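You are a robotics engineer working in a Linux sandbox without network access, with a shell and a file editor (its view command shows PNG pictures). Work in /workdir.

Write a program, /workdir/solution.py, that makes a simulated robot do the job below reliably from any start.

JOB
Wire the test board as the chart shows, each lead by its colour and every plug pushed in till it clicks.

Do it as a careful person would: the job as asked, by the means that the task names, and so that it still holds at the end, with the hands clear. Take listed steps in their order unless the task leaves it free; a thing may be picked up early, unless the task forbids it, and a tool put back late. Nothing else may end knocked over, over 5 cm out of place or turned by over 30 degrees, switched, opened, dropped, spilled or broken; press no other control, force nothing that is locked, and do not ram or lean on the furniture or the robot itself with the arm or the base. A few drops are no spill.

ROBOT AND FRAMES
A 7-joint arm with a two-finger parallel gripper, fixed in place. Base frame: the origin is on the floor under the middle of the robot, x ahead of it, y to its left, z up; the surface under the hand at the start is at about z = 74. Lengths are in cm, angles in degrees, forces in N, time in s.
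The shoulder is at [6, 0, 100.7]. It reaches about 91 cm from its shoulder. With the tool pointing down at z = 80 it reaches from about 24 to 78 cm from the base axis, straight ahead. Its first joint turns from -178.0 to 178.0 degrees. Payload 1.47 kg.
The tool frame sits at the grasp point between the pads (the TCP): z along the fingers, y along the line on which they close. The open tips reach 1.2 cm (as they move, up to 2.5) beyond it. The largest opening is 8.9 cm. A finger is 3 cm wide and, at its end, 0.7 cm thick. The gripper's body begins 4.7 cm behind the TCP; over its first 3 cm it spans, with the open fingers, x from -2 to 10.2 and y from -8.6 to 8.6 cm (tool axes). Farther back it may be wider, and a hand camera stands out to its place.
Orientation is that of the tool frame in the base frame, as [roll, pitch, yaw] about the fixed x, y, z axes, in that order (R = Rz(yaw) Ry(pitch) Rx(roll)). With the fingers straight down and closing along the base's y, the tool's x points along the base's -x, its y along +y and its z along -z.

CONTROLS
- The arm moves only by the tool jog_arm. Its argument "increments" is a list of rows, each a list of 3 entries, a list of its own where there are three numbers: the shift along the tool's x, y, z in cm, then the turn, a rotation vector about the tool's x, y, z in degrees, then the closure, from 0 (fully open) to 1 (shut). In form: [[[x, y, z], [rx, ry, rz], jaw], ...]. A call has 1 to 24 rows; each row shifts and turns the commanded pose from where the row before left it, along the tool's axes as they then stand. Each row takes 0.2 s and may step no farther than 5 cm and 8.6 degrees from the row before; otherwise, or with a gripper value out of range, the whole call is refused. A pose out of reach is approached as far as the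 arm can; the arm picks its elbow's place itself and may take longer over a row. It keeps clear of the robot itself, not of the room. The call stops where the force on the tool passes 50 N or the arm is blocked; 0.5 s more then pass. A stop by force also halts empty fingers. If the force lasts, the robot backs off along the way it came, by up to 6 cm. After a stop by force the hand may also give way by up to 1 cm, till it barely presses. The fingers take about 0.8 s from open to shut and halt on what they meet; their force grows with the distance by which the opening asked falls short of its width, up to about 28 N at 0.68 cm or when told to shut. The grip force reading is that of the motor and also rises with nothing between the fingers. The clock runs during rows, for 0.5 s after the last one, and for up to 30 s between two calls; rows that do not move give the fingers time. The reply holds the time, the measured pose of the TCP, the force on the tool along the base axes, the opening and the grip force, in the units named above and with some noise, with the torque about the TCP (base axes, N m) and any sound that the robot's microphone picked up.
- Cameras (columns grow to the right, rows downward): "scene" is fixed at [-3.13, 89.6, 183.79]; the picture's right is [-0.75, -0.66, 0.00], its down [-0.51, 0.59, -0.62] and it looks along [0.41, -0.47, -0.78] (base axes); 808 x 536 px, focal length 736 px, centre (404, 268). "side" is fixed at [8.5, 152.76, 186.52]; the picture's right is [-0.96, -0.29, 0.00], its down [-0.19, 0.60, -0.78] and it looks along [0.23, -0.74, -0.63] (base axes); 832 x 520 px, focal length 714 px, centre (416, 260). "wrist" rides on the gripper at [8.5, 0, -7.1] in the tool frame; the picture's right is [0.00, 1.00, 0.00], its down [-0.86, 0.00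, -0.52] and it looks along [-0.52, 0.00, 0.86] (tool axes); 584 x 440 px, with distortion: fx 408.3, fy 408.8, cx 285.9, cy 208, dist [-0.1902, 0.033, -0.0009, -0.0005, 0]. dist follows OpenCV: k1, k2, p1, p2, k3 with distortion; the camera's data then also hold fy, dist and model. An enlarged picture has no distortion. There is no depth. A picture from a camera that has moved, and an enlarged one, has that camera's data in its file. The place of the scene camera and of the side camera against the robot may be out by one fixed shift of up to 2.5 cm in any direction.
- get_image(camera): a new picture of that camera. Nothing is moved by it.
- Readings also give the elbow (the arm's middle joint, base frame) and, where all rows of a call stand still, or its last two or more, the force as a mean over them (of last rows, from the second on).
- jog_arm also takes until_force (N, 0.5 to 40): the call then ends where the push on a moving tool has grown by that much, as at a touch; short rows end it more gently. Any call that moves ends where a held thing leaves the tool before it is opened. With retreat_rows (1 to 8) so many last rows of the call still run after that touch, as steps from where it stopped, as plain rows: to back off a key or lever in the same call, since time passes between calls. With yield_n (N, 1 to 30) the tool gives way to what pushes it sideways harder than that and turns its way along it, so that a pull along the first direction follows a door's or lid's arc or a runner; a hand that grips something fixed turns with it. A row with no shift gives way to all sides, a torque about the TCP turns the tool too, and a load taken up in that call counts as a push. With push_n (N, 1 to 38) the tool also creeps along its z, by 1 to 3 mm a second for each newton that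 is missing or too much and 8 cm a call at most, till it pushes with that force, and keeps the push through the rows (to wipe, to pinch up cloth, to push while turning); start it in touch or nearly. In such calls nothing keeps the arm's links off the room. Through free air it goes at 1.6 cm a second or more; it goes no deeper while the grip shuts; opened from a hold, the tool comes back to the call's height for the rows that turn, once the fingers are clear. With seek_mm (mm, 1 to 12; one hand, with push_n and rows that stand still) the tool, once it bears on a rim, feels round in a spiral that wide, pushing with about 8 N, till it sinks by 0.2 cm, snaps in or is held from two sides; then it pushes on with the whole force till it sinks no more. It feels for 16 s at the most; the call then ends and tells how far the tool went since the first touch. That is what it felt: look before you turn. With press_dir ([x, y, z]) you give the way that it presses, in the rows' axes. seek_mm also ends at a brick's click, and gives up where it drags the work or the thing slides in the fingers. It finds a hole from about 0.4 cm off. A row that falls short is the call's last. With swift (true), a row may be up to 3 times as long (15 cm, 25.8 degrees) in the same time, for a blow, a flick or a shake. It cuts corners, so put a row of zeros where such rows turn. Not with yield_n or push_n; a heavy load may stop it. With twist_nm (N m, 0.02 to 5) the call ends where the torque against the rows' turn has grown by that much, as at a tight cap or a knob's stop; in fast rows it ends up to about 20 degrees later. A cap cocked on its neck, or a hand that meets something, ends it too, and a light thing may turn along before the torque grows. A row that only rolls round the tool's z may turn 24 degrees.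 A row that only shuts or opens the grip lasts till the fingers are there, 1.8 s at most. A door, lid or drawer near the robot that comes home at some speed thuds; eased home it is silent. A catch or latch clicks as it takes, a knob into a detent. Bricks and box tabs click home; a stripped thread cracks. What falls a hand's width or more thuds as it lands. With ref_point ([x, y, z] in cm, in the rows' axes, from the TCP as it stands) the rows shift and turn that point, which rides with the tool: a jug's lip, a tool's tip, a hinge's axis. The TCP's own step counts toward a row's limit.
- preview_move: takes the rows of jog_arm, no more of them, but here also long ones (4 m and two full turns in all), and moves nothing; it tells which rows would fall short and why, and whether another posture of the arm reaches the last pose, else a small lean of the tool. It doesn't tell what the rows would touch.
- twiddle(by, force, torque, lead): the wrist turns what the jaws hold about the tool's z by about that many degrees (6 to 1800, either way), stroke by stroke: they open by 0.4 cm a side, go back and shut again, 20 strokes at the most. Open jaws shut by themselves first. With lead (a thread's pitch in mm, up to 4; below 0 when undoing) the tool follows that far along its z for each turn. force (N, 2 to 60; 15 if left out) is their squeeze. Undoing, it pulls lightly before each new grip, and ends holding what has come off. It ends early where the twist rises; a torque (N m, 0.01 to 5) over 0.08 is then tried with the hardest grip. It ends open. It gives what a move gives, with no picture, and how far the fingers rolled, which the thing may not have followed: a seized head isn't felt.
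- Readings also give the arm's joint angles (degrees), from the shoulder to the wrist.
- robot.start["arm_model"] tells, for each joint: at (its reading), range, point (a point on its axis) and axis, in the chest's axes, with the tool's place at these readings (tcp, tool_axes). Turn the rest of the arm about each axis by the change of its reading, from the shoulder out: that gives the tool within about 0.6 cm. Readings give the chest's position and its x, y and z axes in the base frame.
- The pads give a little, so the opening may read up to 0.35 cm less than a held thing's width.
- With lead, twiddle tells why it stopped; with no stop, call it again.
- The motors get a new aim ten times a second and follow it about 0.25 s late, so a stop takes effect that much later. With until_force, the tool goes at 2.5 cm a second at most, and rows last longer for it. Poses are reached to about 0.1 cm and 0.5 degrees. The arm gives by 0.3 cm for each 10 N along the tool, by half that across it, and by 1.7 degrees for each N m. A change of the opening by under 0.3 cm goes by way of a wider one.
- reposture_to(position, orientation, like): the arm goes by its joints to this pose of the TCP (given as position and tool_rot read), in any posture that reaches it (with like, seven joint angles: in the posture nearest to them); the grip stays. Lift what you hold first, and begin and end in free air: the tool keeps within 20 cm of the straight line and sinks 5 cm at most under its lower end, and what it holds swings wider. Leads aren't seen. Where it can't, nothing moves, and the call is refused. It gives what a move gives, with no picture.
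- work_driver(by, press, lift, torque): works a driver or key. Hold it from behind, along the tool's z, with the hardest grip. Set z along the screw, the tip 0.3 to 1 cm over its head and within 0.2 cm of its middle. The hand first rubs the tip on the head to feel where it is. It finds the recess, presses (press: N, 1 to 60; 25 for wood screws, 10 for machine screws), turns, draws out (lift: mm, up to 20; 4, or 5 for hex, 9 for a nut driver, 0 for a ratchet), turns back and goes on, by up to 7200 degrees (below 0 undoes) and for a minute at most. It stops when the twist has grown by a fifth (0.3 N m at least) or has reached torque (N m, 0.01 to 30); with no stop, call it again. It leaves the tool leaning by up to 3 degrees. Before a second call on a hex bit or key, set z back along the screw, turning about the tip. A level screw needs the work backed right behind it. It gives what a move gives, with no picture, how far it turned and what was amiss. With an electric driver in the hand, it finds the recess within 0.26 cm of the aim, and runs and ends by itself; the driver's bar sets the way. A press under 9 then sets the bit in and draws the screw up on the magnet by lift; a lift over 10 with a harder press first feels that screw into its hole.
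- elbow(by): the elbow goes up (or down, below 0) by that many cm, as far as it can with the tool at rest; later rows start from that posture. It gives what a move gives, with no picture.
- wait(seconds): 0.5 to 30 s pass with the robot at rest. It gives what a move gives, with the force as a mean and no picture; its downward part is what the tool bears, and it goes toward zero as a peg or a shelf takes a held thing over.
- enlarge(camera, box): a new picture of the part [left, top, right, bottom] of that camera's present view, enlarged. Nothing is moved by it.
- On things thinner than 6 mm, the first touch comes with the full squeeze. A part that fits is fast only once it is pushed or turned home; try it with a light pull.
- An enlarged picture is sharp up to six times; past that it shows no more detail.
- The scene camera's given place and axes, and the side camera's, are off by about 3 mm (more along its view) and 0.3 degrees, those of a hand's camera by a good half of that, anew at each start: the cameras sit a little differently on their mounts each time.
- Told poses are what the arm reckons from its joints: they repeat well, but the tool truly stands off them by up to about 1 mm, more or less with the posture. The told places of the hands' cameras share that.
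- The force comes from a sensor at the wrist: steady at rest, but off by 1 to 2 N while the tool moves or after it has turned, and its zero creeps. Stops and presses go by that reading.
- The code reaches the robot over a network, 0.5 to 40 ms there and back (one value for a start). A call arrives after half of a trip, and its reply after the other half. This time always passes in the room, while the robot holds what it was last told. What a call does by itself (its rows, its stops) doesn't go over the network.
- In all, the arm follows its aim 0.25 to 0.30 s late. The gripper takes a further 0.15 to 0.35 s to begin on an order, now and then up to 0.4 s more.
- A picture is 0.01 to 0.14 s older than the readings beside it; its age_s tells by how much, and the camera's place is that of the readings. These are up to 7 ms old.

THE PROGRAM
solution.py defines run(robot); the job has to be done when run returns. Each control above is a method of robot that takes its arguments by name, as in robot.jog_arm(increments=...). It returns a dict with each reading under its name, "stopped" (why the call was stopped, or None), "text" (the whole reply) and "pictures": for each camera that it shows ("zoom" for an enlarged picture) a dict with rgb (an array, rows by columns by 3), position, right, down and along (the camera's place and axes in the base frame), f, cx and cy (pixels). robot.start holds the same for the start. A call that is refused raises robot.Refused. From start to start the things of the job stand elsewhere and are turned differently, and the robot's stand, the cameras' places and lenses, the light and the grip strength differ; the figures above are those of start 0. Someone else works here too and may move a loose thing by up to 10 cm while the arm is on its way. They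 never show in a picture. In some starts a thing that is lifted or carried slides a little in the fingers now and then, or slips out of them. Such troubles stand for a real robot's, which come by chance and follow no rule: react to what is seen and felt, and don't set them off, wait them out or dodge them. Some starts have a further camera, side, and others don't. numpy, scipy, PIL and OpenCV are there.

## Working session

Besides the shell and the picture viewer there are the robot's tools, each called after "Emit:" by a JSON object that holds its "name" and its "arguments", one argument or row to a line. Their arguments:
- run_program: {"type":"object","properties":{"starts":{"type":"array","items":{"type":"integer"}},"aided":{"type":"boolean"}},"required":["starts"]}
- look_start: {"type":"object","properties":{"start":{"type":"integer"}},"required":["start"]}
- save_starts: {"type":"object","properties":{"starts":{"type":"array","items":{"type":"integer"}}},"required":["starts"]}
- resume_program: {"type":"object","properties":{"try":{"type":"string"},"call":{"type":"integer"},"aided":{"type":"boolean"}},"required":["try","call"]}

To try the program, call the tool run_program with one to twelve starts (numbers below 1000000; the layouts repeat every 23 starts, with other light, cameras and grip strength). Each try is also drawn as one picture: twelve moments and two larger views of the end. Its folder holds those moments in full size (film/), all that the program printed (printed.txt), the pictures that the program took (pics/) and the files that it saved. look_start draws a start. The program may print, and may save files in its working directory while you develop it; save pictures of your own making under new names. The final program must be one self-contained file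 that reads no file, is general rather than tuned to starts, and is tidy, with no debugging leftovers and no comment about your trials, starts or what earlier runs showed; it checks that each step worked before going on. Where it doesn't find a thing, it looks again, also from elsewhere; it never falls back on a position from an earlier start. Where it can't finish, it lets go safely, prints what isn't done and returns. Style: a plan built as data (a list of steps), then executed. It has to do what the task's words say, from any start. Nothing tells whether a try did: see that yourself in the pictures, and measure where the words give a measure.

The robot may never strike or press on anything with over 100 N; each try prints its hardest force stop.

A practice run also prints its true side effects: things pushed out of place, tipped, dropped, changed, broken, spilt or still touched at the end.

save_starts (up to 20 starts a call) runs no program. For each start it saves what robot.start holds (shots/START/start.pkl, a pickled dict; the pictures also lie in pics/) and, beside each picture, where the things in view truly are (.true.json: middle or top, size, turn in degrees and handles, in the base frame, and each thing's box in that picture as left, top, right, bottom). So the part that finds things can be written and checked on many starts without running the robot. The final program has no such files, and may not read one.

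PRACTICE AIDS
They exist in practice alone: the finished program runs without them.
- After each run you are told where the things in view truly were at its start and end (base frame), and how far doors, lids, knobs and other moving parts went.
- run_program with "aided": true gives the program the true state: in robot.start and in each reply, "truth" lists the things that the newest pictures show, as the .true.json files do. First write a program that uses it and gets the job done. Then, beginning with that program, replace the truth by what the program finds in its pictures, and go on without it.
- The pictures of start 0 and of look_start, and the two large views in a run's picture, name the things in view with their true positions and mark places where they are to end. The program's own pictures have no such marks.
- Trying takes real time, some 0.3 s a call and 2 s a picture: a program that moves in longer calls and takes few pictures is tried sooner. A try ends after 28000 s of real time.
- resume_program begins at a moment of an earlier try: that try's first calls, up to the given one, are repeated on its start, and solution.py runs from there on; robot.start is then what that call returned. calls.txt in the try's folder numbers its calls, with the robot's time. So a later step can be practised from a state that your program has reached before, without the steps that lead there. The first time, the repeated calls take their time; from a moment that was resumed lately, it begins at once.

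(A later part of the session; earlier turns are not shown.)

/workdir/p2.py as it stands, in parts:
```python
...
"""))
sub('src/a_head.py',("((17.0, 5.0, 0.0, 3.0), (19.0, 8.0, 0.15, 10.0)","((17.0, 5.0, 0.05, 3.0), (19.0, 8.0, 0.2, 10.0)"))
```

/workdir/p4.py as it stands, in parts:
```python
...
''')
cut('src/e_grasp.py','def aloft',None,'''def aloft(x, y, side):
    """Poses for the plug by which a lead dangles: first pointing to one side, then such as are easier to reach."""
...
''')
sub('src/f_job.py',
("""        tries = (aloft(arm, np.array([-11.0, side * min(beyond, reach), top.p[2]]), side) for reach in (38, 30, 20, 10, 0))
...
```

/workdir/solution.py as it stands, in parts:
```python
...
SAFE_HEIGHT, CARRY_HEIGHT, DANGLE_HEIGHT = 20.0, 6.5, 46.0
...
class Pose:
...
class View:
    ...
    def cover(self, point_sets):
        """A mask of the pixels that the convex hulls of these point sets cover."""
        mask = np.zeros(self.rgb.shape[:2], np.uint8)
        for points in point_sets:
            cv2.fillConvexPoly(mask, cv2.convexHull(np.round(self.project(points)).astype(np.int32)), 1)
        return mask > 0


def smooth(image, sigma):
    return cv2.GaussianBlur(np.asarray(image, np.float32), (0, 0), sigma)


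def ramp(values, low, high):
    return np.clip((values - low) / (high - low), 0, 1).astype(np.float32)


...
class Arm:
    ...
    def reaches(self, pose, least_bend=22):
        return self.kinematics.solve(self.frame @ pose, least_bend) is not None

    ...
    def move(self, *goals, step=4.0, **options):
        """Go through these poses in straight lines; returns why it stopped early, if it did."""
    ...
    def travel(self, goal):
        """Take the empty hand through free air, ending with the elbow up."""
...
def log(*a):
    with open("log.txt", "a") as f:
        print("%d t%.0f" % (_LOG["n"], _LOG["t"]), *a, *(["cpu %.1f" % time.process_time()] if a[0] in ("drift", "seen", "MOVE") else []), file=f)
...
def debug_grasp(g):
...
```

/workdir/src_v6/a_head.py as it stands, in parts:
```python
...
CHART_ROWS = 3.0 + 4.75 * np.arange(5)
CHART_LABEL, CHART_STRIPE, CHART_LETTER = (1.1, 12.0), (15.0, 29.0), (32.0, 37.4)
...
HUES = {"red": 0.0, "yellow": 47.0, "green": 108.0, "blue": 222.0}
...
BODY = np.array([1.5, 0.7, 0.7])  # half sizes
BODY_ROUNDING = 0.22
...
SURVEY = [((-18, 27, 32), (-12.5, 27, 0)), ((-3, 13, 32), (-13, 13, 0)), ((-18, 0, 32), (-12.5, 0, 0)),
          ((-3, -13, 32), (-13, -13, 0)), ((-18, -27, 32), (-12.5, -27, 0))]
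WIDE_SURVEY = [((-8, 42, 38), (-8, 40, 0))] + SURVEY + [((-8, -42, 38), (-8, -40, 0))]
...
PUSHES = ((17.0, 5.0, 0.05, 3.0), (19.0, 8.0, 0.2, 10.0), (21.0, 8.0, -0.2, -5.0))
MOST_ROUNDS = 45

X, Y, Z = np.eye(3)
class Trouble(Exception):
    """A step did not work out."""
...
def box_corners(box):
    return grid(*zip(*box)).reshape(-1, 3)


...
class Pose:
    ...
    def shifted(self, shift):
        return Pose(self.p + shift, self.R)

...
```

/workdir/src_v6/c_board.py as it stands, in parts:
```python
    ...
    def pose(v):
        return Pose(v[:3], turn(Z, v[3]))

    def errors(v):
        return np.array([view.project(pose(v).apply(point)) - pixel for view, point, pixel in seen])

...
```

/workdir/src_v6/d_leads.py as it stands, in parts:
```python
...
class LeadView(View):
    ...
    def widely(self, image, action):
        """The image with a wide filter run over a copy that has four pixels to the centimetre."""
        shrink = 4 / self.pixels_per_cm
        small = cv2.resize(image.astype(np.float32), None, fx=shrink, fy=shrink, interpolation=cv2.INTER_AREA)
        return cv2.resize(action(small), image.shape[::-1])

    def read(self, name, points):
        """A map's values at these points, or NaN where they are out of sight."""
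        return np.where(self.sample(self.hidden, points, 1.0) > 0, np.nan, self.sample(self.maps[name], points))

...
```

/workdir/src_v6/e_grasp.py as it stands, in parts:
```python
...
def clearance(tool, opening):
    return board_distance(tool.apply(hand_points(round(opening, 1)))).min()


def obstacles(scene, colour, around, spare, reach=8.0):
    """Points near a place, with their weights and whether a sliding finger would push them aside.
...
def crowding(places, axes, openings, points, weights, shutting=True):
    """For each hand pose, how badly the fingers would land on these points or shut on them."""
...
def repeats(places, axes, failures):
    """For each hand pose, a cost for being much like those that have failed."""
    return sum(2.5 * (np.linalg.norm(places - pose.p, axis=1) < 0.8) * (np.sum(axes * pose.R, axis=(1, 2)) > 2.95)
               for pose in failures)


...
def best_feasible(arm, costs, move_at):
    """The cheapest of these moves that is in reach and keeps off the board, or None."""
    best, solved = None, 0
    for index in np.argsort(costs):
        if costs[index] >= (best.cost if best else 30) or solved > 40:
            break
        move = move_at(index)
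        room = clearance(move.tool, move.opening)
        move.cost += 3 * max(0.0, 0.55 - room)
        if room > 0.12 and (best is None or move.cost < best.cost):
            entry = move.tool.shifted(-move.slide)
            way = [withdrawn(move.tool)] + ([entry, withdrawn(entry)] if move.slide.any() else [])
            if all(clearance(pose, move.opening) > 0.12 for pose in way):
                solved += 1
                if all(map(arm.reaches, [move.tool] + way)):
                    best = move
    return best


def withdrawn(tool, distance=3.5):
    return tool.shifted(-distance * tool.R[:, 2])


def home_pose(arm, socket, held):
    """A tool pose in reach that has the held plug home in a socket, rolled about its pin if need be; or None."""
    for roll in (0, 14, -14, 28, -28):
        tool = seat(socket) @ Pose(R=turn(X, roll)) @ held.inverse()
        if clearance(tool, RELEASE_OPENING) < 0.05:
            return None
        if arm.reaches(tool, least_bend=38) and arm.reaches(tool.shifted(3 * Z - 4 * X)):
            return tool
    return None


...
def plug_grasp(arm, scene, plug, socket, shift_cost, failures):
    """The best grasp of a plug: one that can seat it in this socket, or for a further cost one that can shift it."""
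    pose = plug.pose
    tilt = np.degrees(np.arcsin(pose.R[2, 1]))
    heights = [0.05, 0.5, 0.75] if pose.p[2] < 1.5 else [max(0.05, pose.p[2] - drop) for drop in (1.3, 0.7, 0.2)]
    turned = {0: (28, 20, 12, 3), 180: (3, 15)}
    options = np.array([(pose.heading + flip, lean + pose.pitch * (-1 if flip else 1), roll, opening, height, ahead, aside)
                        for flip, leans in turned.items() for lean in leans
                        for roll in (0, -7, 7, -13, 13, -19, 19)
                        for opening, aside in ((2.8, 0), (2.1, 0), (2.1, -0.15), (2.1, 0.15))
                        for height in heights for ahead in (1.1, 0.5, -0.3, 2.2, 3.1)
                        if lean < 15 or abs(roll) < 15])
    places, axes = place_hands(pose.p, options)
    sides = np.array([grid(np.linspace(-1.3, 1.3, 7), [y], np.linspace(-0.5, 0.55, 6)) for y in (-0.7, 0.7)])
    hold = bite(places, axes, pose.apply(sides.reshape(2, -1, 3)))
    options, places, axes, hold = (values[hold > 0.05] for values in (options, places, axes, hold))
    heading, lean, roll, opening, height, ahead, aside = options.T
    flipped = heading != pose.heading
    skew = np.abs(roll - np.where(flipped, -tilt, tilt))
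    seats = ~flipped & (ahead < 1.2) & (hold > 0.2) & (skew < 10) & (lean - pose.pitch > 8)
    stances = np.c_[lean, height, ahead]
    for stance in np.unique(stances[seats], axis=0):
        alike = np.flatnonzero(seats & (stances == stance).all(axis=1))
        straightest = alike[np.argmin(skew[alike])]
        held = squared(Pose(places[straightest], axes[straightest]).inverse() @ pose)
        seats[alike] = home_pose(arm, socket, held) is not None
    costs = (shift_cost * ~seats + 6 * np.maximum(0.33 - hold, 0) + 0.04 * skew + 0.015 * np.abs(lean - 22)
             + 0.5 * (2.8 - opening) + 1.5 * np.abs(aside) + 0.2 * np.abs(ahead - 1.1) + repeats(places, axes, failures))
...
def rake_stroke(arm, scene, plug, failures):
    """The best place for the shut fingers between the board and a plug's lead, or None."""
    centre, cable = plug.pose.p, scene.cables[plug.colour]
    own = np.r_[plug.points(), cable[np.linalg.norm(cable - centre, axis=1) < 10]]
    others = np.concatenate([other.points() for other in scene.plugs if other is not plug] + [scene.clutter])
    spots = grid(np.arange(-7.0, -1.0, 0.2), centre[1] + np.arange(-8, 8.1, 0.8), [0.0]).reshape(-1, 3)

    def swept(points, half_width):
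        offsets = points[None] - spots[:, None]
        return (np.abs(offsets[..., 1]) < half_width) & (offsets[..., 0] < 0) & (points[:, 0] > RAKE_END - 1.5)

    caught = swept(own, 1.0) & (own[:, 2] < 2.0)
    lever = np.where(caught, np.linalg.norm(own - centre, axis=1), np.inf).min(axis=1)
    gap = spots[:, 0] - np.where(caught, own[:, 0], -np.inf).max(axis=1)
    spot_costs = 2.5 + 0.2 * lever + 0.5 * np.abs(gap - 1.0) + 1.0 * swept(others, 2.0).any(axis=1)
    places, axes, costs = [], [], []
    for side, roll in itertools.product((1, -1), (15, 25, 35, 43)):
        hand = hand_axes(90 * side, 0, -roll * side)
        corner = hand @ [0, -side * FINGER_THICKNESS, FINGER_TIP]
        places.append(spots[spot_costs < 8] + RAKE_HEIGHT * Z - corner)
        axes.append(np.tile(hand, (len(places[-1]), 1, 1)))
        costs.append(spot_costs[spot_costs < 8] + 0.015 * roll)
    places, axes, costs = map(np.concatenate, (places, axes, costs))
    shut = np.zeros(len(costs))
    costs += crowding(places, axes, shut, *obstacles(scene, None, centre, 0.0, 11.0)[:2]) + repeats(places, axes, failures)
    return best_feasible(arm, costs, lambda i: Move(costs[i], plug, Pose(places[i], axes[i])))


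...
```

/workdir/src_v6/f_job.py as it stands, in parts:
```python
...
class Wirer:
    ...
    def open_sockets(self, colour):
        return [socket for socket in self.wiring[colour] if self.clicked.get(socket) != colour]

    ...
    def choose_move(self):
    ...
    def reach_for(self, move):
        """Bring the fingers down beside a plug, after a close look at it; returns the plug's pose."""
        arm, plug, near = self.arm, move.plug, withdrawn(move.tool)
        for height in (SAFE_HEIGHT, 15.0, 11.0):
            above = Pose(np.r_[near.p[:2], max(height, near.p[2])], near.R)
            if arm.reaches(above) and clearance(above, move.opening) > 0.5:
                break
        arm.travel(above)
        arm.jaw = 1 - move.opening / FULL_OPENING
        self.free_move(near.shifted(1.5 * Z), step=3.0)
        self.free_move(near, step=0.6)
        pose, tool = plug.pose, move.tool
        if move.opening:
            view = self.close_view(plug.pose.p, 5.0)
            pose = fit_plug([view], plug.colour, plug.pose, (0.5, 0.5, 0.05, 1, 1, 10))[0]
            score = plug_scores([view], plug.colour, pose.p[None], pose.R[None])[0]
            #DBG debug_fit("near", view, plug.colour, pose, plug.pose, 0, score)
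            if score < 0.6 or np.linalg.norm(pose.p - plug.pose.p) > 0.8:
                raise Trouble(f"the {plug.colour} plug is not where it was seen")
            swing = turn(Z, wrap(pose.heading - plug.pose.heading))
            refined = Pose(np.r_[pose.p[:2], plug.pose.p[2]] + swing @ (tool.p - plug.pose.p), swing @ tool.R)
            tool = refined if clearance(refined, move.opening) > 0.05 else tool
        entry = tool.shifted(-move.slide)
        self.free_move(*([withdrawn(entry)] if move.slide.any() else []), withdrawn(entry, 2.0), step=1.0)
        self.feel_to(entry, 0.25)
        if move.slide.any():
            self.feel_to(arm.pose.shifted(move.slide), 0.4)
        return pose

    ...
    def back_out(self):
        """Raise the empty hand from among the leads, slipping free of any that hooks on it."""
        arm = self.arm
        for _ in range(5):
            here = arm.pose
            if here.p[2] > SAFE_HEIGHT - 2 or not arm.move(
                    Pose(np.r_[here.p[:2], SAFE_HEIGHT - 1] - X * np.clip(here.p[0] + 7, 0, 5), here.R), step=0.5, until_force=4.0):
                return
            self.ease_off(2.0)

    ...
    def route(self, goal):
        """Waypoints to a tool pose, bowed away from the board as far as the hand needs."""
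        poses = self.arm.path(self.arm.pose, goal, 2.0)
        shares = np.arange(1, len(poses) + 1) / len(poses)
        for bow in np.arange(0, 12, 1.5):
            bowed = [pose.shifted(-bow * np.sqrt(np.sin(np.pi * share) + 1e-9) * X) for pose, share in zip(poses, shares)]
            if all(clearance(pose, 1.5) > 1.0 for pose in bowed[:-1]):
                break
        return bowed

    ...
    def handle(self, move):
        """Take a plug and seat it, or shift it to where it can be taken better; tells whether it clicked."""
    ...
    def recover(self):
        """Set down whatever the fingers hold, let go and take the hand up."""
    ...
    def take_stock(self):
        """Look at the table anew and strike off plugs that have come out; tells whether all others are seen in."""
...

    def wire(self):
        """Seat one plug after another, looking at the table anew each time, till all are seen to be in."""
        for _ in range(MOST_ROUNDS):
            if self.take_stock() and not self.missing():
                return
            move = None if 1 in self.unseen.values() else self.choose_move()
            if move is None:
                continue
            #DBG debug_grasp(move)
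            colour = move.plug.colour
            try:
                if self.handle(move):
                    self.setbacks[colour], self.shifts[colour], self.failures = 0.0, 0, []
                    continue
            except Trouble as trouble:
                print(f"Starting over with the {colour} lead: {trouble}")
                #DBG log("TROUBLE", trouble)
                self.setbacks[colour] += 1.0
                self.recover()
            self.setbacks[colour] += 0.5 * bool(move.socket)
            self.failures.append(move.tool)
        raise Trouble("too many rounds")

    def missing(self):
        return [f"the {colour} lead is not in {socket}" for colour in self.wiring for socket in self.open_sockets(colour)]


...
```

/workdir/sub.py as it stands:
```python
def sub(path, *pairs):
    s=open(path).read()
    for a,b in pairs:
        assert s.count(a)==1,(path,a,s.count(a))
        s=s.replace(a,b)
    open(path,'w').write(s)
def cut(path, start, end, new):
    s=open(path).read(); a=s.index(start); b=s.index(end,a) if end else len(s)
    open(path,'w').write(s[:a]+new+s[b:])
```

```bash
cd /workdir; cat sub.py; cat src/c_board.py src/d_leads.py
```

```text
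def sub(path, *pairs):
    s=open(path).read()
    for a,b in pairs:
        assert s.count(a)==1,(path,a,s.count(a))
        s=s.replace(a,b)
    open(path,'w').write(s)
def cut(path, start, end, new):
    s=open(path).read(); a=s.index(start); b=s.index(end,a) if end else len(s)
    open(path,'w').write(s[:a]+new+s[b:])
# ---------------------------------------------------------------- finding the board

def match_block_tops(views, around, span, cell, headings):
    """Search near a pose for the row of coloured block tops; returns (score, board pose)."""
    maps = [plain_colour_maps(view) for view in views]
    reach = int(28 / cell)
    steps = np.arange(-int(span / cell) - reach, int(span / cell) + reach + 1) * cell
    offsets = grid(*[np.arange(-reach, reach + 1) * cell] * 2, [0.0])[:, :, 0]
    tops = []
    for _, _, height, colour in BLOCKS.values():
        points = around.apply(grid(steps, steps, [height])[:, :, 0])
        tops.append(np.max([v.sample(m[colour], points, 0.0) for v, m in zip(views, maps)], axis=0))
    best = (0.0, around)
    for heading in headings:
        x, y, _ = np.moveaxis(offsets @ turn(Z, heading), -1, 0)
        total = 0.0
        for top, (right, left, _, colour) in zip(tops, BLOCKS.values()):
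            inside = (x > 0) & (x < BLOCK_DEPTH) & (y > right) & (y < left)
            share = cv2.matchTemplate(top, (inside / inside.sum()).astype(np.float32), cv2.TM_CCORR)
            if colour != "dark":
                behind = (x > BLOCK_DEPTH) & (x < BLOCK_DEPTH + 1.5) & (y > right) & (y < left)
                share -= 0.3 * cv2.matchTemplate(top, (behind / behind.sum()).astype(np.float32), cv2.TM_CCORR)
            total = total + np.log(np.maximum(share, 0) + (0.5 if colour == "dark" else 0.05))
        i, j = np.unravel_index(np.argmax(total), total.shape)
        score = np.exp(total[i, j] / len(BLOCKS))
        if score > best[0]:
            best = (score, around @ Pose(np.array([steps[i + reach], steps[j + reach], 0.0]), turn(Z, heading)))
    return best


def camera_offset(picture, tool):
    """How far the wrist camera sits from its told place, from the open fingertips; or None."""
    view = View(picture, tool)
    shade = np.log(smooth(view.rgb.mean(axis=-1), 0.8) + 10)
    steps = np.arange(-70, 71) * 0.02
    out, ahead, _ = np.moveaxis(grid(steps[45:-45], steps[45:-45], [0])[:, :, 0], -1, 0)
    kernels = [np.sign(across) * (np.abs(across) < 0.11) * (along < -0.04) for across, along in ((out, ahead), (ahead, out))]
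    corners, pixels = [], []
    for side in (-1, 1):
        corner = OPEN_TIP_CORNER * [1, side, 1]
        points = corner + grid([0], side * steps, steps)[0]
        patch = view.sample(shade, points, 0.0)
        edges = [cv2.filter2D(patch, -1, (k / np.abs(k).sum() * 2).astype(np.float32)) for k in kernels]
        best = np.unravel_index(np.argmax((edges[0] + edges[1] + np.minimum(*edges))[30:-30, 30:-30]), (81, 81))
        if min(edge[30:, 30:][best] for edge in edges) < 0.35:
            return None
        corners.append(corner)
        pixels.append(view.project(points[30:, 30:][best]))
    fit = least_squares(lambda offset: (View(picture, tool, offset).project(corners) - pixels).ravel(), np.zeros(3))
    return fit.x if np.abs(fit.fun).max() < 1.5 and np.abs(fit.x).max() < 0.6 else None


def find_sockets(view, board, span):
    """The sockets in view as (point on the board, pixel), each sought within span of where this pose puts it."""
    cell = 0.04
    steps = np.arange(-span - 0.5, span + 0.5, cell)
    radius = np.hypot(*np.mgrid[-11:12, -11:12]) * cell
    ring, hole = (radius > 0.3) & (radius < 0.42), radius < 0.22
    kernel = (ring / ring.sum() - hole / hole.sum()).astype(np.float32)
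    shade = np.log(smooth(view.rgb.mean(axis=-1), 0.5) + 15)
    for place in SOCKETS.values():
        points = board.apply(grid([0], place + steps, SOCKET_HEIGHT + steps)[0])
        patch = view.sample(shade, points)
        if not np.isnan(patch).any():
            response = cv2.matchTemplate(patch, kernel, cv2.TM_CCOEFF)
            i, j = np.unravel_index(np.argmax(response), response.shape)
            if response[i, j] > 0.12:
                yield (0.0, place, SOCKET_HEIGHT), view.project(points[i + 11, j + 11])


def find_labels(first_views, view, board, span):
    """Like find_sockets, for the labels over the sockets as the first views show them: no plug hides these."""
    cell, wide, high = 0.06, 34, 13
    margin = int(span / cell)
    middle = (slice(margin, -margin),) * 2
    for place in SOCKETS.values():
        points = grid([0], place + cell * np.arange(-wide - margin, wide + margin + 1),
                      LABEL_HEIGHT + cell * np.arange(-high - margin, high + margin + 1))[0]
        label = min(first_views, key=lambda first: abs(first.camera.p[1] - place)).colours(points[middle]).mean(axis=-1)
        patch = view.colours(board.apply(points)).mean(axis=-1)
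        if not np.isnan(label + patch[middle]).any():
            response = cv2.matchTemplate(np.nan_to_num(patch, nan=label.mean()), label, cv2.TM_CCOEFF_NORMED)
            i, j = np.unravel_index(np.argmax(response), response.shape)
            if response[i, j] > 0.7:
                yield (0.0, place, LABEL_HEIGHT), view.project(board.apply(points[i + wide, j + high]))


def fit_board(views, find_marks, rise):
    """The board's pose in the views' frame, within about `rise` of its height; returns (marks that agree, pose)."""
    def pose(v):
        return Pose(v[:3], turn(Z, v[3]))

    def errors(v):
        return np.array([view.project(pose(v).apply(point)) - pixel for view, point, pixel in seen])

    values = np.zeros(4)
    for span in (1.0, 0.3):
        seen = [(view, *mark) for view in views for mark in find_marks(view, pose(values), span)]
        if len(seen) < 4:
            return 0, Pose()
        values = least_squares(lambda v: np.r_[errors(v).ravel(), v[2] / rise], values, loss="soft_l1", f_scale=0.7).x
    close = np.linalg.norm(errors(values), axis=-1) < 2.5
    return len({point for (_, point, _), good in zip(seen, close) if good}), pose(values)


def read_chart(view, face_views):
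    """The chart's rows as (device, lead colour, controller socket), or None if they are unclear."""
    cell = 0.1
    up, left, _ = np.moveaxis(grid(np.arange(33, -4, -cell), np.arange(29, -29, -cell), [0])[:, :, 0], -1, 0)
    sheet = view.colours(CHART.apply(np.stack([0 * up, left, up], axis=-1)), 0.0)
    found = []
    for scale in np.arange(0.86, 1.13, 0.02):
        pattern = np.ones((int(25 * scale / cell), int(38.5 * scale / cell)), np.float32)
        for row in CHART_ROWS:
            for span in (CHART_LABEL, CHART_LETTER):
                pattern[tuple(slice(*np.int32(np.array(edges) * scale / cell)) for edges in ((row - 1.9, row + 1.9), span))] = 0
        _, score, _, (x, y) = cv2.minMaxLoc(cv2.matchTemplate(sheet.min(axis=-1), pattern, cv2.TM_CCOEFF_NORMED))
        found.append((score, scale, x, y))
    score, scale, x, y = max(found)
    if score < 0.45:
        return None
    sheet = cv2.resize(sheet[y:, x:], None, fx=1 / scale, fy=1 / scale)

    def part(top, bottom, span):
        return sheet[int(top / cell):int(bottom / cell), int(span[0] / cell):int(span[1] / cell)]

    def mismatch(patch, tints):
        tint = np.median(patch, axis=(0, 1)) / np.median(part(0, 25, CHART_STRIPE), axis=(0, 1))
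        return [np.linalg.norm(tint - other) for other in tints.values()]

    letters = {}
    for face, letter in itertools.product(face_views, "ABCDE"):
        steps = np.arange(20, -21, -1) * cell / CHART_LETTER_SCALE
        patch = face.colours(grid([0], SOCKETS[letter] + steps[7:-7], LABEL_HEIGHT + steps[2:-2])[0]).mean(axis=-1).T
        if not np.isnan(patch).any():
            letters.setdefault(letter, []).append(-patch)
    if len(letters) < 5:
        return None
    devices = [mismatch(part(row - 1.6, row + 1.6, CHART_LABEL), DEVICE_TINTS) for row in CHART_ROWS]
    leads = [mismatch(part(row + 0.3, row + 0.8, CHART_STRIPE), LEAD_TINTS) for row in CHART_ROWS]
    sockets = [[-max(cv2.matchTemplate(part(row - 2.5, row + 2.5, CHART_LETTER).mean(axis=-1), patch,
                                       cv2.TM_CCOEFF_NORMED).max() for patch in patches)
                for patches in letters.values()] for row in CHART_ROWS]
    columns = []
    for costs, names in ((devices, DEVICE_TINTS), (leads, LEAD_TINTS), (sockets, letters)):
        _, order = linear_sum_assignment(costs)
        if np.sum(order != np.argmin(costs, axis=1)) > 1:
            return None
        columns.append([list(names)[i] for i in order])
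    return list(zip(*columns))


# ---------------------------------------------------------------- finding the leads

def hand_parts(opening):
    """The corners of the hand's convex parts, in the tool frame: first those that the camera sees."""
    gap, parts = opening / 2, []
    for side in (-1, 1):
        plate = ((-FINGER_HALF_WIDTH, gap, -1.6), (FINGER_HALF_WIDTH, gap + FINGER_THICKNESS, FINGER_TIP))
        rib = ((-0.9, gap, -2.4), (0.9, gap + 1.3, 1.55))
        link = [(x, gap + y, z) for x in (-0.7, 0.7) for y, z in ((0, -2.2), (1.5, -1.3), (5.1, -4.3), (5.1, -5.4), (0, -5.4))]
        parts += [corners * [1, side, 1] for corners in (box_corners(plate), box_corners(rib), np.array(link))]
    body = [(x * reach, y, z) for x in (-1, 1) for y in (-5.1, 5.1) for reach, z in ((2.8, -4.7), (3.8, -15))]
    camera = [(x, y, z) for y in (-1.4, 1.4) for x, z in ((9.5, -6.6), (10.8, -8.7), (8.8, -9.9), (2, -11), (2, -8.5))]
    return parts + [np.array(body), np.array(camera), box_corners(((-5.5, -3, -12), (0, 3, -8.2))),
                    box_corners(((-5.5, -5.5, -32), (5.5, 5.5, -15)))]


class LeadView(View):
    """A wrist picture with a map for each lead colour; what the hand or the board hides is unknown."""

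    def __init__(self, picture, frame, offset, tool, opening):
        super().__init__(picture, frame, offset)
        self.pixels_per_cm = self.K[0, 0] / max(self.camera.p[2], 8.0)
        self.hand = self.cover([tool.apply(part) for part in hand_parts(opening)[:6]])
        board = self.cover([box_corners(box) for box in BOARD_BOXES])
        self.hidden = cv2.dilate(np.uint8(board), np.ones((5, 5))) | cv2.dilate(np.uint8(self.hand), np.ones((9, 9)))
        rgb = smooth(self.rgb, 0.6)
        table = self.cover([grid((x, x + 4), (y, y + 6), [0]).reshape(-1, 3)
                            for x in range(-21, -1, 4) for y in range(-42, 42, 6)]) & (self.hidden == 0)
        tint = np.median(rgb[table if table.sum() > 2000 else ~self.hand], axis=0)
        self.even = rgb * (TABLE_TINT / np.maximum(tint, 1)).astype(np.float32)
        self.even[..., 0] += ramp(rgb[..., 0], 238, 252) * (self.even.max(axis=2) - self.even[..., 0])  # overexposed red
        self.maps, saturation, value = hue_maps(self.even)
        pale = smooth(self.contrast("white"), 0.7)
        ground = self.widely(np.where(self.hidden, 9, pale),
                             lambda small: ndimage.maximum_filter(ndimage.minimum_filter(small, 15) * (small < 0.6), 17))
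        warm = cv2.dilate(np.maximum(self.maps["red"], self.maps["yellow"]), np.ones((5, 5)))
        self.maps["white"] = (ramp(pale - np.maximum(ground, 0.04), 0.07, 0.17) * ramp(saturation, 0.24, 0.14)
                              * ramp(value, 0.45, 0.6) * (1 - warm))
        self.maps["any"] = np.max(list(self.maps.values()), axis=0)
        self.maps["dark"] = ramp(value, 0.42, 0.28)
        bulk = np.max([self.widely(np.maximum(self.maps[colour], self.maps["white"]) * (self.hidden == 0),
                                   lambda small: ndimage.maximum_filter(smooth(small, 4.8), 13)) for colour in HUES], axis=0)
        self.bulky = (bulk > 0.72) & (self.maps["any"] > 0.5) & (self.hidden == 0)

    def widely(self, image, action):
        """The image with a wide filter run over a copy that has four pixels to the centimetre."""
        shrink = 4 / self.pixels_per_cm
        small = cv2.resize(image.astype(np.float32), None, fx=shrink, fy=shrink, interpolation=cv2.INTER_AREA)
        return cv2.resize(action(small), image.shape[::-1])

    def read(self, name, points):
        """A map's values at these points, or NaN where they are out of sight."""
        return np.where(self.sample(self.hidden, points, 1.0) > 0, np.nan, self.sample(self.maps[name], points))

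    def contrast(self, colour):
        """An image that is bright for this colour and mixes evenly across its edges."""
        return self.even @ np.array(CONTRASTS[colour], np.float32)


def mean_seen(values, unseen, axis=None):
    """The mean of the values that are not NaN, drawn toward `unseen` where there are few."""
    return (np.nansum(values, axis) + 0.5 * unseen) / (np.sum(~np.isnan(values), axis) + 0.5)


def plug_scores(views, colour, centres, axes):
    """How much the pictures look like a plug of this colour at each of these poses."""
    def at(name, xs, ys):
        points = centres[:, None] + np.einsum("nij,kj->nki", axes, grid(xs, ys, [0]).reshape(-1, 3))
        return np.concatenate([view.read(name, points) for view in views], axis=1)

    body = (np.linspace(-1.25, 1.25, 5), (-0.45, 0, 0.45))
    inside = mean_seen(0.6 * at(colour, *body) + 0.4 * at("any", *body), 0, 1)
    outside = mean_seen(np.c_[at(colour, (-1, 0, 1), (-1.35, 1.35)), at(colour, (-2.1, 2.1), (-0.7, 0.7))], 0.5, 1)
    boot = mean_seen(at("dark", (-1.85, -2.15), [0]), 0.3, 1) - 0.5 * mean_seen(at("dark", (1.85, 2.15), [0]), 0.3, 1)
    cable = mean_seen(at(colour, (-2.9, -3.3), [0]), 0.3, 1) - mean_seen(at(colour, (2.9, 3.3), [0]), 0.3, 1)
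    return inside - outside + 0.3 * boot + 0.15 * cable


def body_surface():
    """Points on the rounded corners of a plug's body."""
    shares = np.linspace(0, 1, 4)
    octant = unit(grid(shares, shares, shares).reshape(-1, 3)[1:])
    return (box_corners(((-1,) * 3, (1,) * 3))[:, None] * (BODY - BODY_ROUNDING + BODY_ROUNDING * octant)).reshape(-1, 3)


BODY_SURFACE = body_surface()


def outline_edges(view, colour, pose, span, count=56):
    """Points on a plug's outline, their normals in the picture, and the edge pixels found near them."""
    pixels = view.project(pose.apply(BODY_SURFACE))
    ring = cv2.convexHull(pixels.astype(np.float32), returnPoints=False).ravel()
    ring = np.r_[ring, ring[0]]
    length = np.r_[0, np.cumsum(np.linalg.norm(np.diff(pixels[ring], axis=0), axis=1))]
    marks = (np.arange(count) + 0.5) * length[-1] / count
    points = np.stack([np.interp(marks, length, values) for values in BODY_SURFACE[ring].T], axis=1)
    normals = unit(np.diff(pixels[ring], axis=0)[np.searchsorted(length, marks) - 1] @ [[0, -1], [1, 0]])
    scale = view.K[0, 0] / np.linalg.norm(pose.p - view.camera.p)
    steps = np.arange(-span * scale - 2, span * scale + 2.1, 0.5)
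    lines = view.project(pose.apply(points))[:, None] + steps[:, None] * normals[:, None]

    def profile(image, outside):
        return ndimage.map_coordinates(image, [lines[..., 1], lines[..., 0]], order=1, cval=outside, output=np.float32)

    own = profile(view.maps[colour], 0.0)
    fall = -ndimage.gaussian_filter1d(profile(view.contrast(colour), 0.0), 2.0, axis=1, order=1, mode="nearest")
    gate = ndimage.maximum_filter1d(own, 13, axis=1) * (1.2 - ndimage.minimum_filter1d(own, 13, axis=1))
    best = np.argmax(fall * gate * np.exp(-0.5 * (steps / steps[-1]) ** 2), axis=1)
    rows = np.arange(count)
    good = ((fall * gate)[rows, best] > 0.012) & (best > 0) & (best < len(steps) - 1)
    good &= profile(view.hidden, 1.0).max(axis=1) == 0
    return points[good], normals[good] / scale, lines[rows, best][good]


def fit_plug(views, colour, start, spread, spans=(0.5, 0.3, 0.15)):
    """Fit a plug's outline; spread is how far it may shift along its own axes and turn about them.

    Returns the pose and the number of outline points that agree with it."""
    def pose(v):
        return start @ Pose(v[:3], turn(v[3:], 1.0))

    def errors(v):
        here = pose(v)
        return np.concatenate([np.sum((view.project(here.apply(points)) - pixels) * normals, axis=1)
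                               for view, (points, normals, pixels) in zip(views, edges)])

    values, spread = np.zeros(6), np.array(spread, float)
    for span in spans:
        edges = [outline_edges(view, colour, pose(values), span) for view in views]
        for _ in range(2):
            weights = 0.35 / np.hypot(errors(values), 0.2 * span)
            values = least_squares(lambda v: np.r_[errors(v) * weights, v / spread], values, x_scale=spread, max_nfev=4).x
    return pose(values), int(np.sum(np.abs(errors(values)) < 0.08))


def fit_lying(views, colour, start):
    """Fit a loose plug: flat on the table, unless the pictures clearly show it raised or tilted."""
    raised, support = fit_plug(views, colour, start, (1, 1, 0.5, 8, 6, 15))
    flat, flat_support = fit_plug(views, colour, Pose(np.r_[raised.p[:2], BODY[2]], turn(Z, raised.heading)),
                                  (1, 1, 0.02, 0.5, 0.5, 15), (0.3, 0.15))
    if raised.p[2] < BODY[2] + 0.1 or support < 1.15 * flat_support + 3:
        return flat, flat_support
    return raised, support


@dataclass
class Plug:
    colour: str
    pose: Pose
    socket: str = None

    def points(self):
        """Points all over it, pin and boot included."""
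        body = grid(np.linspace(-1.35, 1.35, 7), (-0.5, 0, 0.5), (-0.5, 0.5)).reshape(-1, 3)
        return self.pose.apply(np.r_[body, grid((-2.3, -1.8, 1.8, 2.2), [0], [0]).reshape(-1, 3)])


def find_seated(views, clicked, pops):
    """The plugs that stick in sockets. Those that clicked need less proof, save as many as were heard to pop out."""
    scores = {(socket, colour): plug_scores(views, colour, seat(socket).p[None], seat(socket).R[None])[0]
              for socket in SOCKETS for colour in COLOURS}
    for known in sorted(clicked.items(), key=scores.get)[pops:]:
        scores[known] += 0.55
    best = [max(((socket, colour) for colour in COLOURS), key=scores.get) for socket in SOCKETS]
    return [Plug(colour, seat(socket), socket) for socket, colour in best if scores[socket, colour] > 0.85]


def find_loose(views, colour, seated, clutter):
    """The loose plugs of one colour."""
    plugs = [plug for plug in seated if plug.colour == colour]
    if len(plugs) > 1:
        return []
    headings = np.array([turn(Z, heading) for heading in range(0, 360, 12)])
    heights = np.array([0.7, 1.1, 1.6, 2.2, 3.0, 4.0, 5.0])
    shifts = grid((-0.5, 0, 0.5), (-0.5, 0, 0.5), [0]).reshape(-1, 3)
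    seeds = []
    for view in views:
        solid = smooth(view.maps[colour] * (view.hidden == 0), 0.4 * view.pixels_per_cm)
        peaks = (solid > 0.48) & (solid == ndimage.maximum_filter(solid, int(1.5 * view.pixels_per_cm)))
        for row, column in np.argwhere(peaks):
            ray = view.rays([column, row])[0]
            line = view.camera.p + ray * ((heights - view.camera.p[2]) / ray[2])[:, None]
            if box_distance(line[0], LEAD_ZONE) < 0:
                backing = mean_seen(np.array([v.read(colour, line) for v in views]), 0, 0) - 0.04 * heights
                seeds.append((solid[row, column] + backing.max(), line[np.argsort(-backing)[:3]]))
    tried, found = [], []
    for _, line in sorted(seeds, key=lambda seed: -seed[0])[:30]:
        if any(np.linalg.norm(line[0] - point) < 0.8 for point in tried):
            continue
        tried.append(line[0])
        centres = np.repeat((line[:, None] + shifts).reshape(-1, 3), len(headings), axis=0)
        axes = np.tile(headings, (len(centres) // len(headings), 1, 1))
        scores = plug_scores(views, colour, centres, axes) - 0.03 * centres[:, 2]
        best = np.argmax(scores)
        if scores[best] > 0.7 and all(np.linalg.norm(centres[best] - pose.p) > 1.0 for _, pose in found):
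            pose, support = fit_lying(views, colour, Pose(centres[best], axes[best]))
            score = plug_scores(views, colour, pose.p[None], pose.R[None])[0]
            if score > (0.8 if clutter.query(pose.p)[0] > 2.5 else 1.1) and support >= 15:
                found.append((score, pose))
    for _, pose in sorted(found, key=lambda item: -item[0]):
        if len(plugs) < 2 and all(np.linalg.norm(pose.p - plug.pose.p) > (2.5 if plug.socket else 1.3) for plug in plugs + seated):
            plugs.append(Plug(colour, pose))
    return [plug for plug in plugs if plug.socket is None]


def trace_cable(views, colour, plugs):
    """Points along the middle of a cable: each ridge pixel is put at the height where the views agree."""
    heights = np.arange(CABLE_RADIUS, 6.5, 0.15)
    bodies = [plug.pose.apply(BODY_SURFACE * 1.15) for plug in plugs if plug.colour == colour]
    ridges = [smooth(view.maps[colour], 0.13 * view.pixels_per_cm) for view in views]
    cloud = []
    for view, ridge in zip(views, ridges):
        depth = smooth(ndimage.distance_transform_edt(ridge > 0.35), 0.7)
        crest = (depth > 0.9) & (depth >= ndimage.maximum_filter(depth, 3) - 0.25) & (view.hidden == 0) & ~view.cover(bodies)
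        pixels = np.argwhere(crest)[::2, ::-1]
        if len(pixels):
            rays = view.rays(pixels)
            lines = view.camera.p + rays[:, None] * ((heights - view.camera.p[2]) / rays[:, 2:])[..., None]
            votes = np.array([np.fmax(other.sample(other_ridge, lines), 0.6 * other.read("any", lines))
                              + 0 * other.read(colour, lines)
                              for other, other_ridge in zip(views, ridges) if other is not view])
            agreement = mean_seen(votes, 0.5, 0) - 0.03 * heights
            best = np.argmax(agreement, axis=1)
            cloud.append(lines[np.arange(len(lines)), best][agreement.max(axis=1) > 0.4])
    cloud = np.concatenate(cloud + [np.zeros((0, 3))])
    cloud = cloud[box_distance(cloud, LEAD_ZONE) < 0]
    if len(cloud) < 10:
        return cloud
    _, neighbours = cKDTree(cloud[:, :2]).query(cloud[:, :2], 10)
    cloud = cloud[np.abs(cloud[:, 2] - np.median(cloud[neighbours, 2], axis=1)) < 0.35]
    cloud = cloud[cKDTree(cloud).query_ball_point(cloud, 0.6, return_length=True) >= 4]
    return cloud[np.unique(np.round(cloud / 0.25), axis=0, return_index=True)[1]]


def find_clutter(views):
    """Points on coloured things that are too bulky to belong to a lead."""
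    points = [np.full((1, 3), 1e3)]
    for view in views:
        if view.bulky[::5, ::5].any():
            rays = view.rays(5 * np.argwhere(view.bulky[::5, ::5])[:, ::-1])
            points.append(view.camera.p + rays * (1.5 - view.camera.p[2]) / rays[:, 2:])
    return np.concatenate(points)


class Scene:
    """The plugs and cables that a set of pictures shows."""

    def __init__(self, views, clicked, pops):
        self.clutter = find_clutter(views)
        clutter = cKDTree(self.clutter)
        self.seated = find_seated(views, clicked, pops)
        self.loose = [plug for colour in COLOURS for plug in find_loose(views, colour, self.seated, clutter)]
        self.plugs = self.seated + self.loose
        traces = {colour: trace_cable(views, colour, self.plugs) for colour in COLOURS}
        self.cables = {colour: points[clutter.query(points)[0] > 1.5] for colour, points in traces.items()}

    def plugged(self, colour):
        return any(plug.colour == colour for plug in self.seated)

    def crossings(self, colour):
        """For each lead that lies over this one, or crosses it and is plugged in: where along the board it does.

        Of two cables that cross, the lower one shows a gap there."""
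        own = np.concatenate([self.cables[colour]] + [plug.points() for plug in self.plugs if plug.colour == colour])
        own, found = own[:, :2], {}
        for other in COLOURS:
            cable = self.cables[other][:, :2]
            near = cable[cKDTree(own).query(cable)[0] < 0.8]
            if other != colour and len(near) >= 3:
                middle = (near.mean(axis=0) + own[cKDTree(near).query(own)[0] < 0.8].mean(axis=0)) / 2
                gap = np.linalg.norm(own - middle, axis=1).min() - np.linalg.norm(near - middle, axis=1).min()
                if gap > 0.27 or self.plugged(other):
                    found[other] = near[:, 1]
        return found
```

```bash
cd /workdir; python3 - <<'E'
from sub import *
sub('src/e_grasp.py',
("                if all(map(arm.reaches, [move.tool] + way)):\n","                if all(map(arm.reaches, [move.tool] + way)) and overhead(arm, move):\n"),
("""def home_pose(arm, socket, held):""",'''def overhead(arm, move):
    """The pose high over a move from which the hand comes down to it, or None."""
    near = withdrawn(move.tool)
    poses = (Pose(np.r_[near.p[:2], max(height, near.p[2])], near.R) for height in (SAFE_HEIGHT, 15.0))
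    return next((pose for pose in poses if arm.reaches(pose) and clearance(pose, move.opening) > 0.5), None)


def home_pose(arm, socket, held):'''))
sub('src/f_job.py',
("""        for height in (SAFE_HEIGHT, 15.0, 11.0):
            above = Pose(np.r_[near.p[:2], max(height, near.p[2])], near.R)
            if arm.reaches(above) and clearance(above, move.opening) > 0.5:
                break
        arm.travel(above)
""","        arm.travel(overhead(arm, move))\n"))
E
./build.sh final; wc solution.py; awk 'length>120{print FILENAME":"FNR": "length}' src/[a-f]*.py | wc -l; grep -v '#DBG' -n src/[a-f]*.py | awk '{l=$0; sub(/^[^:]*:[0-9]*:/,"",l); if (length(l)>120) print $0}'; which black pyflakes flake8 ruff pylint
```

```text
 1579  9653 81070 solution.py
24
src/c_board.py:37:    kernels = [np.sign(across) * (np.abs(across) < 0.11) * (along < -0.04) for across, along in ((out, ahead), (ahead, out))]
src/c_board.py:116:                pattern[tuple(slice(*np.int32(np.array(edges) * scale / cell)) for edges in ((row - 1.9, row + 1.9), span))] = 0
src/d_leads.py:11:        link = [(x, gap + y, z) for x in (-0.7, 0.7) for y, z in ((0, -2.2), (1.5, -1.3), (5.1, -4.3), (5.1, -5.4), (0, -5.4))]
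src/d_leads.py:33:        self.even[..., 0] += ramp(rgb[..., 0], 238, 252) * (self.even.max(axis=2) - self.even[..., 0])  # overexposed red
src/d_leads.py:37:                             lambda small: ndimage.maximum_filter(ndimage.minimum_filter(small, 15) * (small < 0.6), 17))
src/d_leads.py:44:                                   lambda small: ndimage.maximum_filter(smooth(small, 4.8), 13)) for colour in HUES], axis=0)
src/d_leads.py:85:    return (box_corners(((-1,) * 3, (1,) * 3))[:, None] * (BODY - BODY_ROUNDING + BODY_ROUNDING * octant)).reshape(-1, 3)
src/d_leads.py:134:            values = least_squares(lambda v: np.r_[errors(v) * weights, v / spread], values, x_scale=spread, max_nfev=4).x
src/d_leads.py:203:        if len(plugs) < 2 and all(np.linalg.norm(pose.p - plug.pose.p) > (2.5 if plug.socket else 1.3) for plug in plugs + seated):
src/d_leads.py:216:        crest = (depth > 0.9) & (depth >= ndimage.maximum_filter(depth, 3) - 0.25) & (view.hidden == 0) & ~view.cover(bodies)
src/e_grasp.py:197:    options = np.array([(pose.heading + flip, lean + pose.pitch * (-1 if flip else 1), roll, opening, height, ahead, aside)
src/e_grasp.py:218:             + 0.5 * (2.8 - opening) + 1.5 * np.abs(aside) + 0.2 * np.abs(ahead - 1.1) + repeats(places, axes, failures))
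src/e_grasp.py:249:    costs += crowding(places, axes, shut, *obstacles(scene, None, centre, 0.0, 11.0)[:2]) + repeats(places, axes, failures)
src/f_job.py:30:        choices = itertools.product((0, 3, -3, 6, -6, 10, -10, -14), (0, 5, 10), (0, facing / 2, facing, 60, -60, 100, -100))
src/f_job.py:78:        stations = [(camera + self.rng.uniform(-3, 3, 3), target) for camera, target in WIDE_SURVEY] if widely else SURVEY
src/f_job.py:115:        marks, rise = (functools.partial(find_labels, self.face_views), 1e-3) if self.face_views else (find_sockets, 10.0)
src/f_job.py:117:            stations = [((-7, shift, 42), (-4, shift, 0))] + [((-22, y + shift, 27), (-5, y + shift, 0)) for y in (15, 0, -15)]
src/f_job.py:281:                    Pose(np.r_[here.p[:2], SAFE_HEIGHT - 1] - X * np.clip(here.p[0] + 7, 0, 5), here.R), step=0.5, until_force=4.0):
src/f_job.py:299:            bowed = [pose.shifted(-bow * np.sqrt(np.sin(np.pi * share) + 1e-9) * X) for pose, share in zip(poses, shares)]
src/f_job.py:330:        stations = [here.shifted([min(-9.0 - here.p[0], 0.0), 0, 3]), Pose(np.r_[raised.p[:2], 22.0], raised.R), raised, top,
src/f_job.py:472:        return [f"the {colour} lead is not in {socket}" for colour in self.wiring for socket in self.open_sockets(colour)]which: no black in (/usr/local/sbin:/usr/local/bin:/usr/sbin:/usr/bin:/sbin:/bin)
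which: no pyflakes in (/usr/local/sbin:/usr/local/bin:/usr/sbin:/usr/bin:/sbin:/bin)
which: no flake8 in (/usr/local/sbin:/usr/local/bin:/usr/sbin:/usr/bin:/sbin:/bin)
which: no ruff in (/usr/local/sbin:/usr/local/bin:/usr/sbin:/usr/bin:/sbin:/bin)
which: no pylint in (/usr/local/sbin:/usr/local/bin:/usr/sbin:/usr/bin:/sbin:/bin)
```

```bash
cd /workdir; python3 - <<'E'
from sub import *
sub('src/c_board.py',
("""    kernels = [np.sign(across) * (np.abs(across) < 0.11) * (along < -0.04) for across, along in ((out, ahead), (ahead, out))]
""","""    kernels = [np.sign(across) * (np.abs(across) < 0.11) * (along < -0.04)
               for across, along in ((out, ahead), (ahead, out))]
"""),
("""        for row in CHART_ROWS:
            for span in (CHART_LABEL, CHART_LETTER):
                pattern[tuple(slice(*np.int32(np.array(edges) * scale / cell)) for edges in ((row - 1.9, row + 1.9), span))] = 0
""","""        for row, span in itertools.product(CHART_ROWS, (CHART_LABEL, CHART_LETTER)):
            top, bottom, first, last = np.int32(np.array([row - 1.9, row + 1.9, *span]) * scale / cell)
            pattern[top:bottom, first:last] = 0
"""))
sub('src/d_leads.py',
("""        link = [(x, gap + y, z) for x in (-0.7, 0.7) for y, z in ((0, -2.2), (1.5, -1.3), (5.1, -4.3), (5.1, -5.4), (0, -5.4))]
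""","""        link = [(x, gap + y, z) for x in (-0.7, 0.7)
                for y, z in ((0, -2.2), (1.5, -1.3), (5.1, -4.3), (5.1, -5.4), (0, -5.4))]
"""),
("""        self.even[..., 0] += ramp(rgb[..., 0], 238, 252) * (self.even.max(axis=2) - self.even[..., 0])  # overexposed red
""","""        overexposed = ramp(rgb[..., 0], 238, 252)
        self.even[..., 0] += overexposed * (self.even.max(axis=2) - self.even[..., 0])
"""),
("""        ground = self.widely(np.where(self.hidden, 9, pale),
                             lambda small: ndimage.maximum_filter(ndimage.minimum_filter(small, 15) * (small < 0.6), 17))
""","""        ground = self.widely(np.where(self.hidden, 9, pale), ground_level)
"""),
("""        bulk = np.max([self.widely(np.maximum(self.maps[colour], self.maps["white"]) * (self.hidden == 0),
                                   lambda small: ndimage.maximum_filter(smooth(small, 4.8), 13)) for colour in HUES], axis=0)
""","""        bulk = np.max([self.widely(np.maximum(self.maps[colour], self.maps["white"]) * (self.hidden == 0), bulkiness)
                       for colour in HUES], axis=0)
"""),
("""class LeadView(View):""",'''def ground_level(image):
    """What is left of an image without the bright things that are no wider than a plug."""
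    return ndimage.maximum_filter(ndimage.minimum_filter(image, 15) * (image < 0.6), 17)


def bulkiness(image):
    """Near 1 on and around patches that are much wider than a plug."""
    return ndimage.maximum_filter(smooth(image, 4.8), 13)


class LeadView(View):'''),
("""    return (box_corners(((-1,) * 3, (1,) * 3))[:, None] * (BODY - BODY_ROUNDING + BODY_ROUNDING * octant)).reshape(-1, 3)
""","""    corner = BODY - BODY_ROUNDING + BODY_ROUNDING * octant
    return (box_corners(((-1,) * 3, (1,) * 3))[:, None] * corner).reshape(-1, 3)
"""),
("""            values = least_squares(lambda v: np.r_[errors(v) * weights, v / spread], values, x_scale=spread, max_nfev=4).x
""","""            values = least_squares(lambda v: np.r_[errors(v) * weights, v / spread], values,
                                   x_scale=spread, max_nfev=4).x
"""),
("""        if len(plugs) < 2 and all(np.linalg.norm(pose.p - plug.pose.p) > (2.5 if plug.socket else 1.3) for plug in plugs + seated):
""","""        apart = all(np.linalg.norm(pose.p - plug.pose.p) > (2.5 if plug.socket else 1.3) for plug in plugs + seated)
        if apart and len(plugs) < 2:
"""),
("""        crest = (depth > 0.9) & (depth >= ndimage.maximum_filter(depth, 3) - 0.25) & (view.hidden == 0) & ~view.cover(bodies)
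        pixels = np.argwhere(crest)[::2, ::-1]
""","""        crest = (depth > 0.9) & (depth >= ndimage.maximum_filter(depth, 3) - 0.25)
        pixels = np.argwhere(crest & (view.hidden == 0) & ~view.cover(bodies))[::2, ::-1]
"""))
sub('src/e_grasp.py',
("""    options = np.array([(pose.heading + flip, lean + pose.pitch * (-1 if flip else 1), roll, opening, height, ahead, aside)
""","""    options = np.array([(pose.heading + flip, lean + (-pitch if flip else pitch), roll, opening, height, ahead, aside)
"""),
("""    tilt = np.degrees(np.arcsin(pose.R[2, 1]))
""","""    pitch, tilt = pose.pitch, np.degrees(np.arcsin(pose.R[2, 1]))
"""),
("(lean - pose.pitch > 8)","(lean - pitch > 8)"),
("""             + 0.5 * (2.8 - opening) + 1.5 * np.abs(aside) + 0.2 * np.abs(ahead - 1.1) + repeats(places, axes, failures))
""","""             + 0.5 * (2.8 - opening) + 1.5 * np.abs(aside) + 0.2 * np.abs(ahead - 1.1)
             + repeats(places, axes, failures))
"""),
("""    shut = np.zeros(len(costs))
    costs += crowding(places, axes, shut, *obstacles(scene, None, centre, 0.0, 11.0)[:2]) + repeats(places, axes, failures)
""","""    points, weights, _ = obstacles(scene, None, centre, 0.0, 11.0)
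    costs += crowding(places, axes, np.zeros(len(costs)), points, weights) + repeats(places, axes, failures)
"""))
sub('src/f_job.py',
("""        choices = itertools.product((0, 3, -3, 6, -6, 10, -10, -14), (0, 5, 10), (0, facing / 2, facing, 60, -60, 100, -100))
""","""        choices = itertools.product((0, 3, -3, 6, -6, 10, -10, -14), (0, 5, 10),
                                    (0, facing / 2, facing, 60, -60, 100, -100))
"""),
("""        stations = [(camera + self.rng.uniform(-3, 3, 3), target) for camera, target in WIDE_SURVEY] if widely else SURVEY
""","""        stations = SURVEY
        if widely:
            stations = [(camera + self.rng.uniform(-3, 3, 3), target) for camera, target in WIDE_SURVEY]
"""),
("""        marks, rise = (functools.partial(find_labels, self.face_views), 1e-3) if self.face_views else (find_sockets, 10.0)
""","""        marks, rise = find_sockets, 10.0
        if self.face_views:
            marks, rise = functools.partial(find_labels, self.face_views), 1e-3
"""),
("""            stations = [((-7, shift, 42), (-4, shift, 0))] + [((-22, y + shift, 27), (-5, y + shift, 0)) for y in (15, 0, -15)]
""","""            stations = [((-7, shift, 42), (-4, shift, 0))]
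            stations += [((-22, y + shift, 27), (-5, y + shift, 0)) for y in (15, 0, -15)]
"""),
("""            if here.p[2] > SAFE_HEIGHT - 2 or not arm.move(
                    Pose(np.r_[here.p[:2], SAFE_HEIGHT - 1] - X * np.clip(here.p[0] + 7, 0, 5), here.R), step=0.5, until_force=4.0):
                return
""","""            goal = Pose(np.r_[here.p[:2], SAFE_HEIGHT - 1] - X * np.clip(here.p[0] + 7, 0, 5), here.R)
            if here.p[2] > SAFE_HEIGHT - 2 or not arm.move(goal, step=0.5, until_force=4.0):
                return
"""),
("""        shares = np.arange(1, len(poses) + 1) / len(poses)
        for bow in np.arange(0, 12, 1.5):
            bowed = [pose.shifted(-bow * np.sqrt(np.sin(np.pi * share) + 1e-9) * X) for pose, share in zip(poses, shares)]
""","""        arch = np.sqrt(np.sin(np.pi * np.arange(1, len(poses) + 1) / len(poses)) + 1e-9)
        for bow in np.arange(0, 12, 1.5):
            bowed = [pose.shifted(-bow * share * X) for pose, share in zip(poses, arch)]
"""),
("""        stations = [here.shifted([min(-9.0 - here.p[0], 0.0), 0, 3]), Pose(np.r_[raised.p[:2], 22.0], raised.R), raised, top,
                    top.shifted((low.p - top.p) * [0, 0.55, 0.35]), low]
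""","""        stations = [here.shifted([min(-9.0 - here.p[0], 0.0), 0, 3]), Pose(np.r_[raised.p[:2], 22.0], raised.R),
                    raised, top, top.shifted((low.p - top.p) * [0, 0.55, 0.35]), low]
"""),
("""        return [f"the {colour} lead is not in {socket}" for colour in self.wiring for socket in self.open_sockets(colour)]
""","""        return [f"the {colour} lead is not in {socket}"
                for colour in self.wiring for socket in self.open_sockets(colour)]
"""))
cut('src/f_job.py','    def wire(self):','    def missing(self):','''    def attempt(self, move):
        """Make a move, and note how it went for the choice of the next one."""
        #DBG debug_grasp(move)
        colour = move.plug.colour
        try:
            if self.handle(move):
                self.setbacks[colour], self.shifts[colour], self.failures = 0.0, 0, []
                return
        except Trouble as trouble:
            print(f"Starting over with the {colour} lead: {trouble}")
            #DBG log("TROUBLE", trouble)
            self.setbacks[colour] += 1.0
            self.recover()
        self.setbacks[colour] += 0.5 * bool(move.socket)
        self.failures.append(move.tool)

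    def wire(self):
        """Seat one plug after another, looking at the table anew each time, till all are seen to be in."""
        blind = 0
        for _ in range(MOST_ROUNDS):
            try:
                if self.take_stock() and not self.missing():
                    return
            except Trouble as trouble:
                blind += 1
                if blind > MOST_FAILED_SURVEYS:
                    raise
                print(f"Looking again: {trouble}")
                continue
            move = None if 1 in self.unseen.values() else self.choose_move()
            if move:
                self.attempt(move)
        raise Trouble("too many rounds")

''')
sub('src/a_head.py',("MOST_ROUNDS = 45\n","MOST_ROUNDS, MOST_FAILED_SURVEYS = 45, 2\n"))
# exactly two blank lines between the parts
import re
for f in "a_head b_view b2_arm c_board d_leads e_grasp f_job".split():
    s=open(f'src/{f}.py').read().strip('\n')+'\n'
    open(f'src/{f}.py','w').write(s if f=='a_head' else '\n\n'+s)
E
./build.sh final; awk 'length>120' solution.py; python3 - <<'E'
import re,ast
s=open('/workdir/solution.py').read()
print(len(re.findall(r'\n\n\n\n',s)), 'DBG' in s, 'log(' in s.replace('np.log(',''))
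t=ast.parse(s)
names=[n.name for n in ast.walk(t) if isinstance(n,(ast.FunctionDef,ast.ClassDef))]
for n in t.body:
    if isinstance(n,ast.Assign):
        names+=[x.id for x in ast.walk(n.targets[0]) if isinstance(x,ast.Name)]
    if isinstance(n,(ast.Import,ast.ImportFrom)): names+=[a.asname or a.name for a in n.names]
for n in set(names):
    if len(re.findall(r'\b'+n+r'\b',s))<2: print('unused',n)
E
```

```text
0 False False
unused PIN_RADIUS
unused __matmul__
unused BOOT_RADIUS
```

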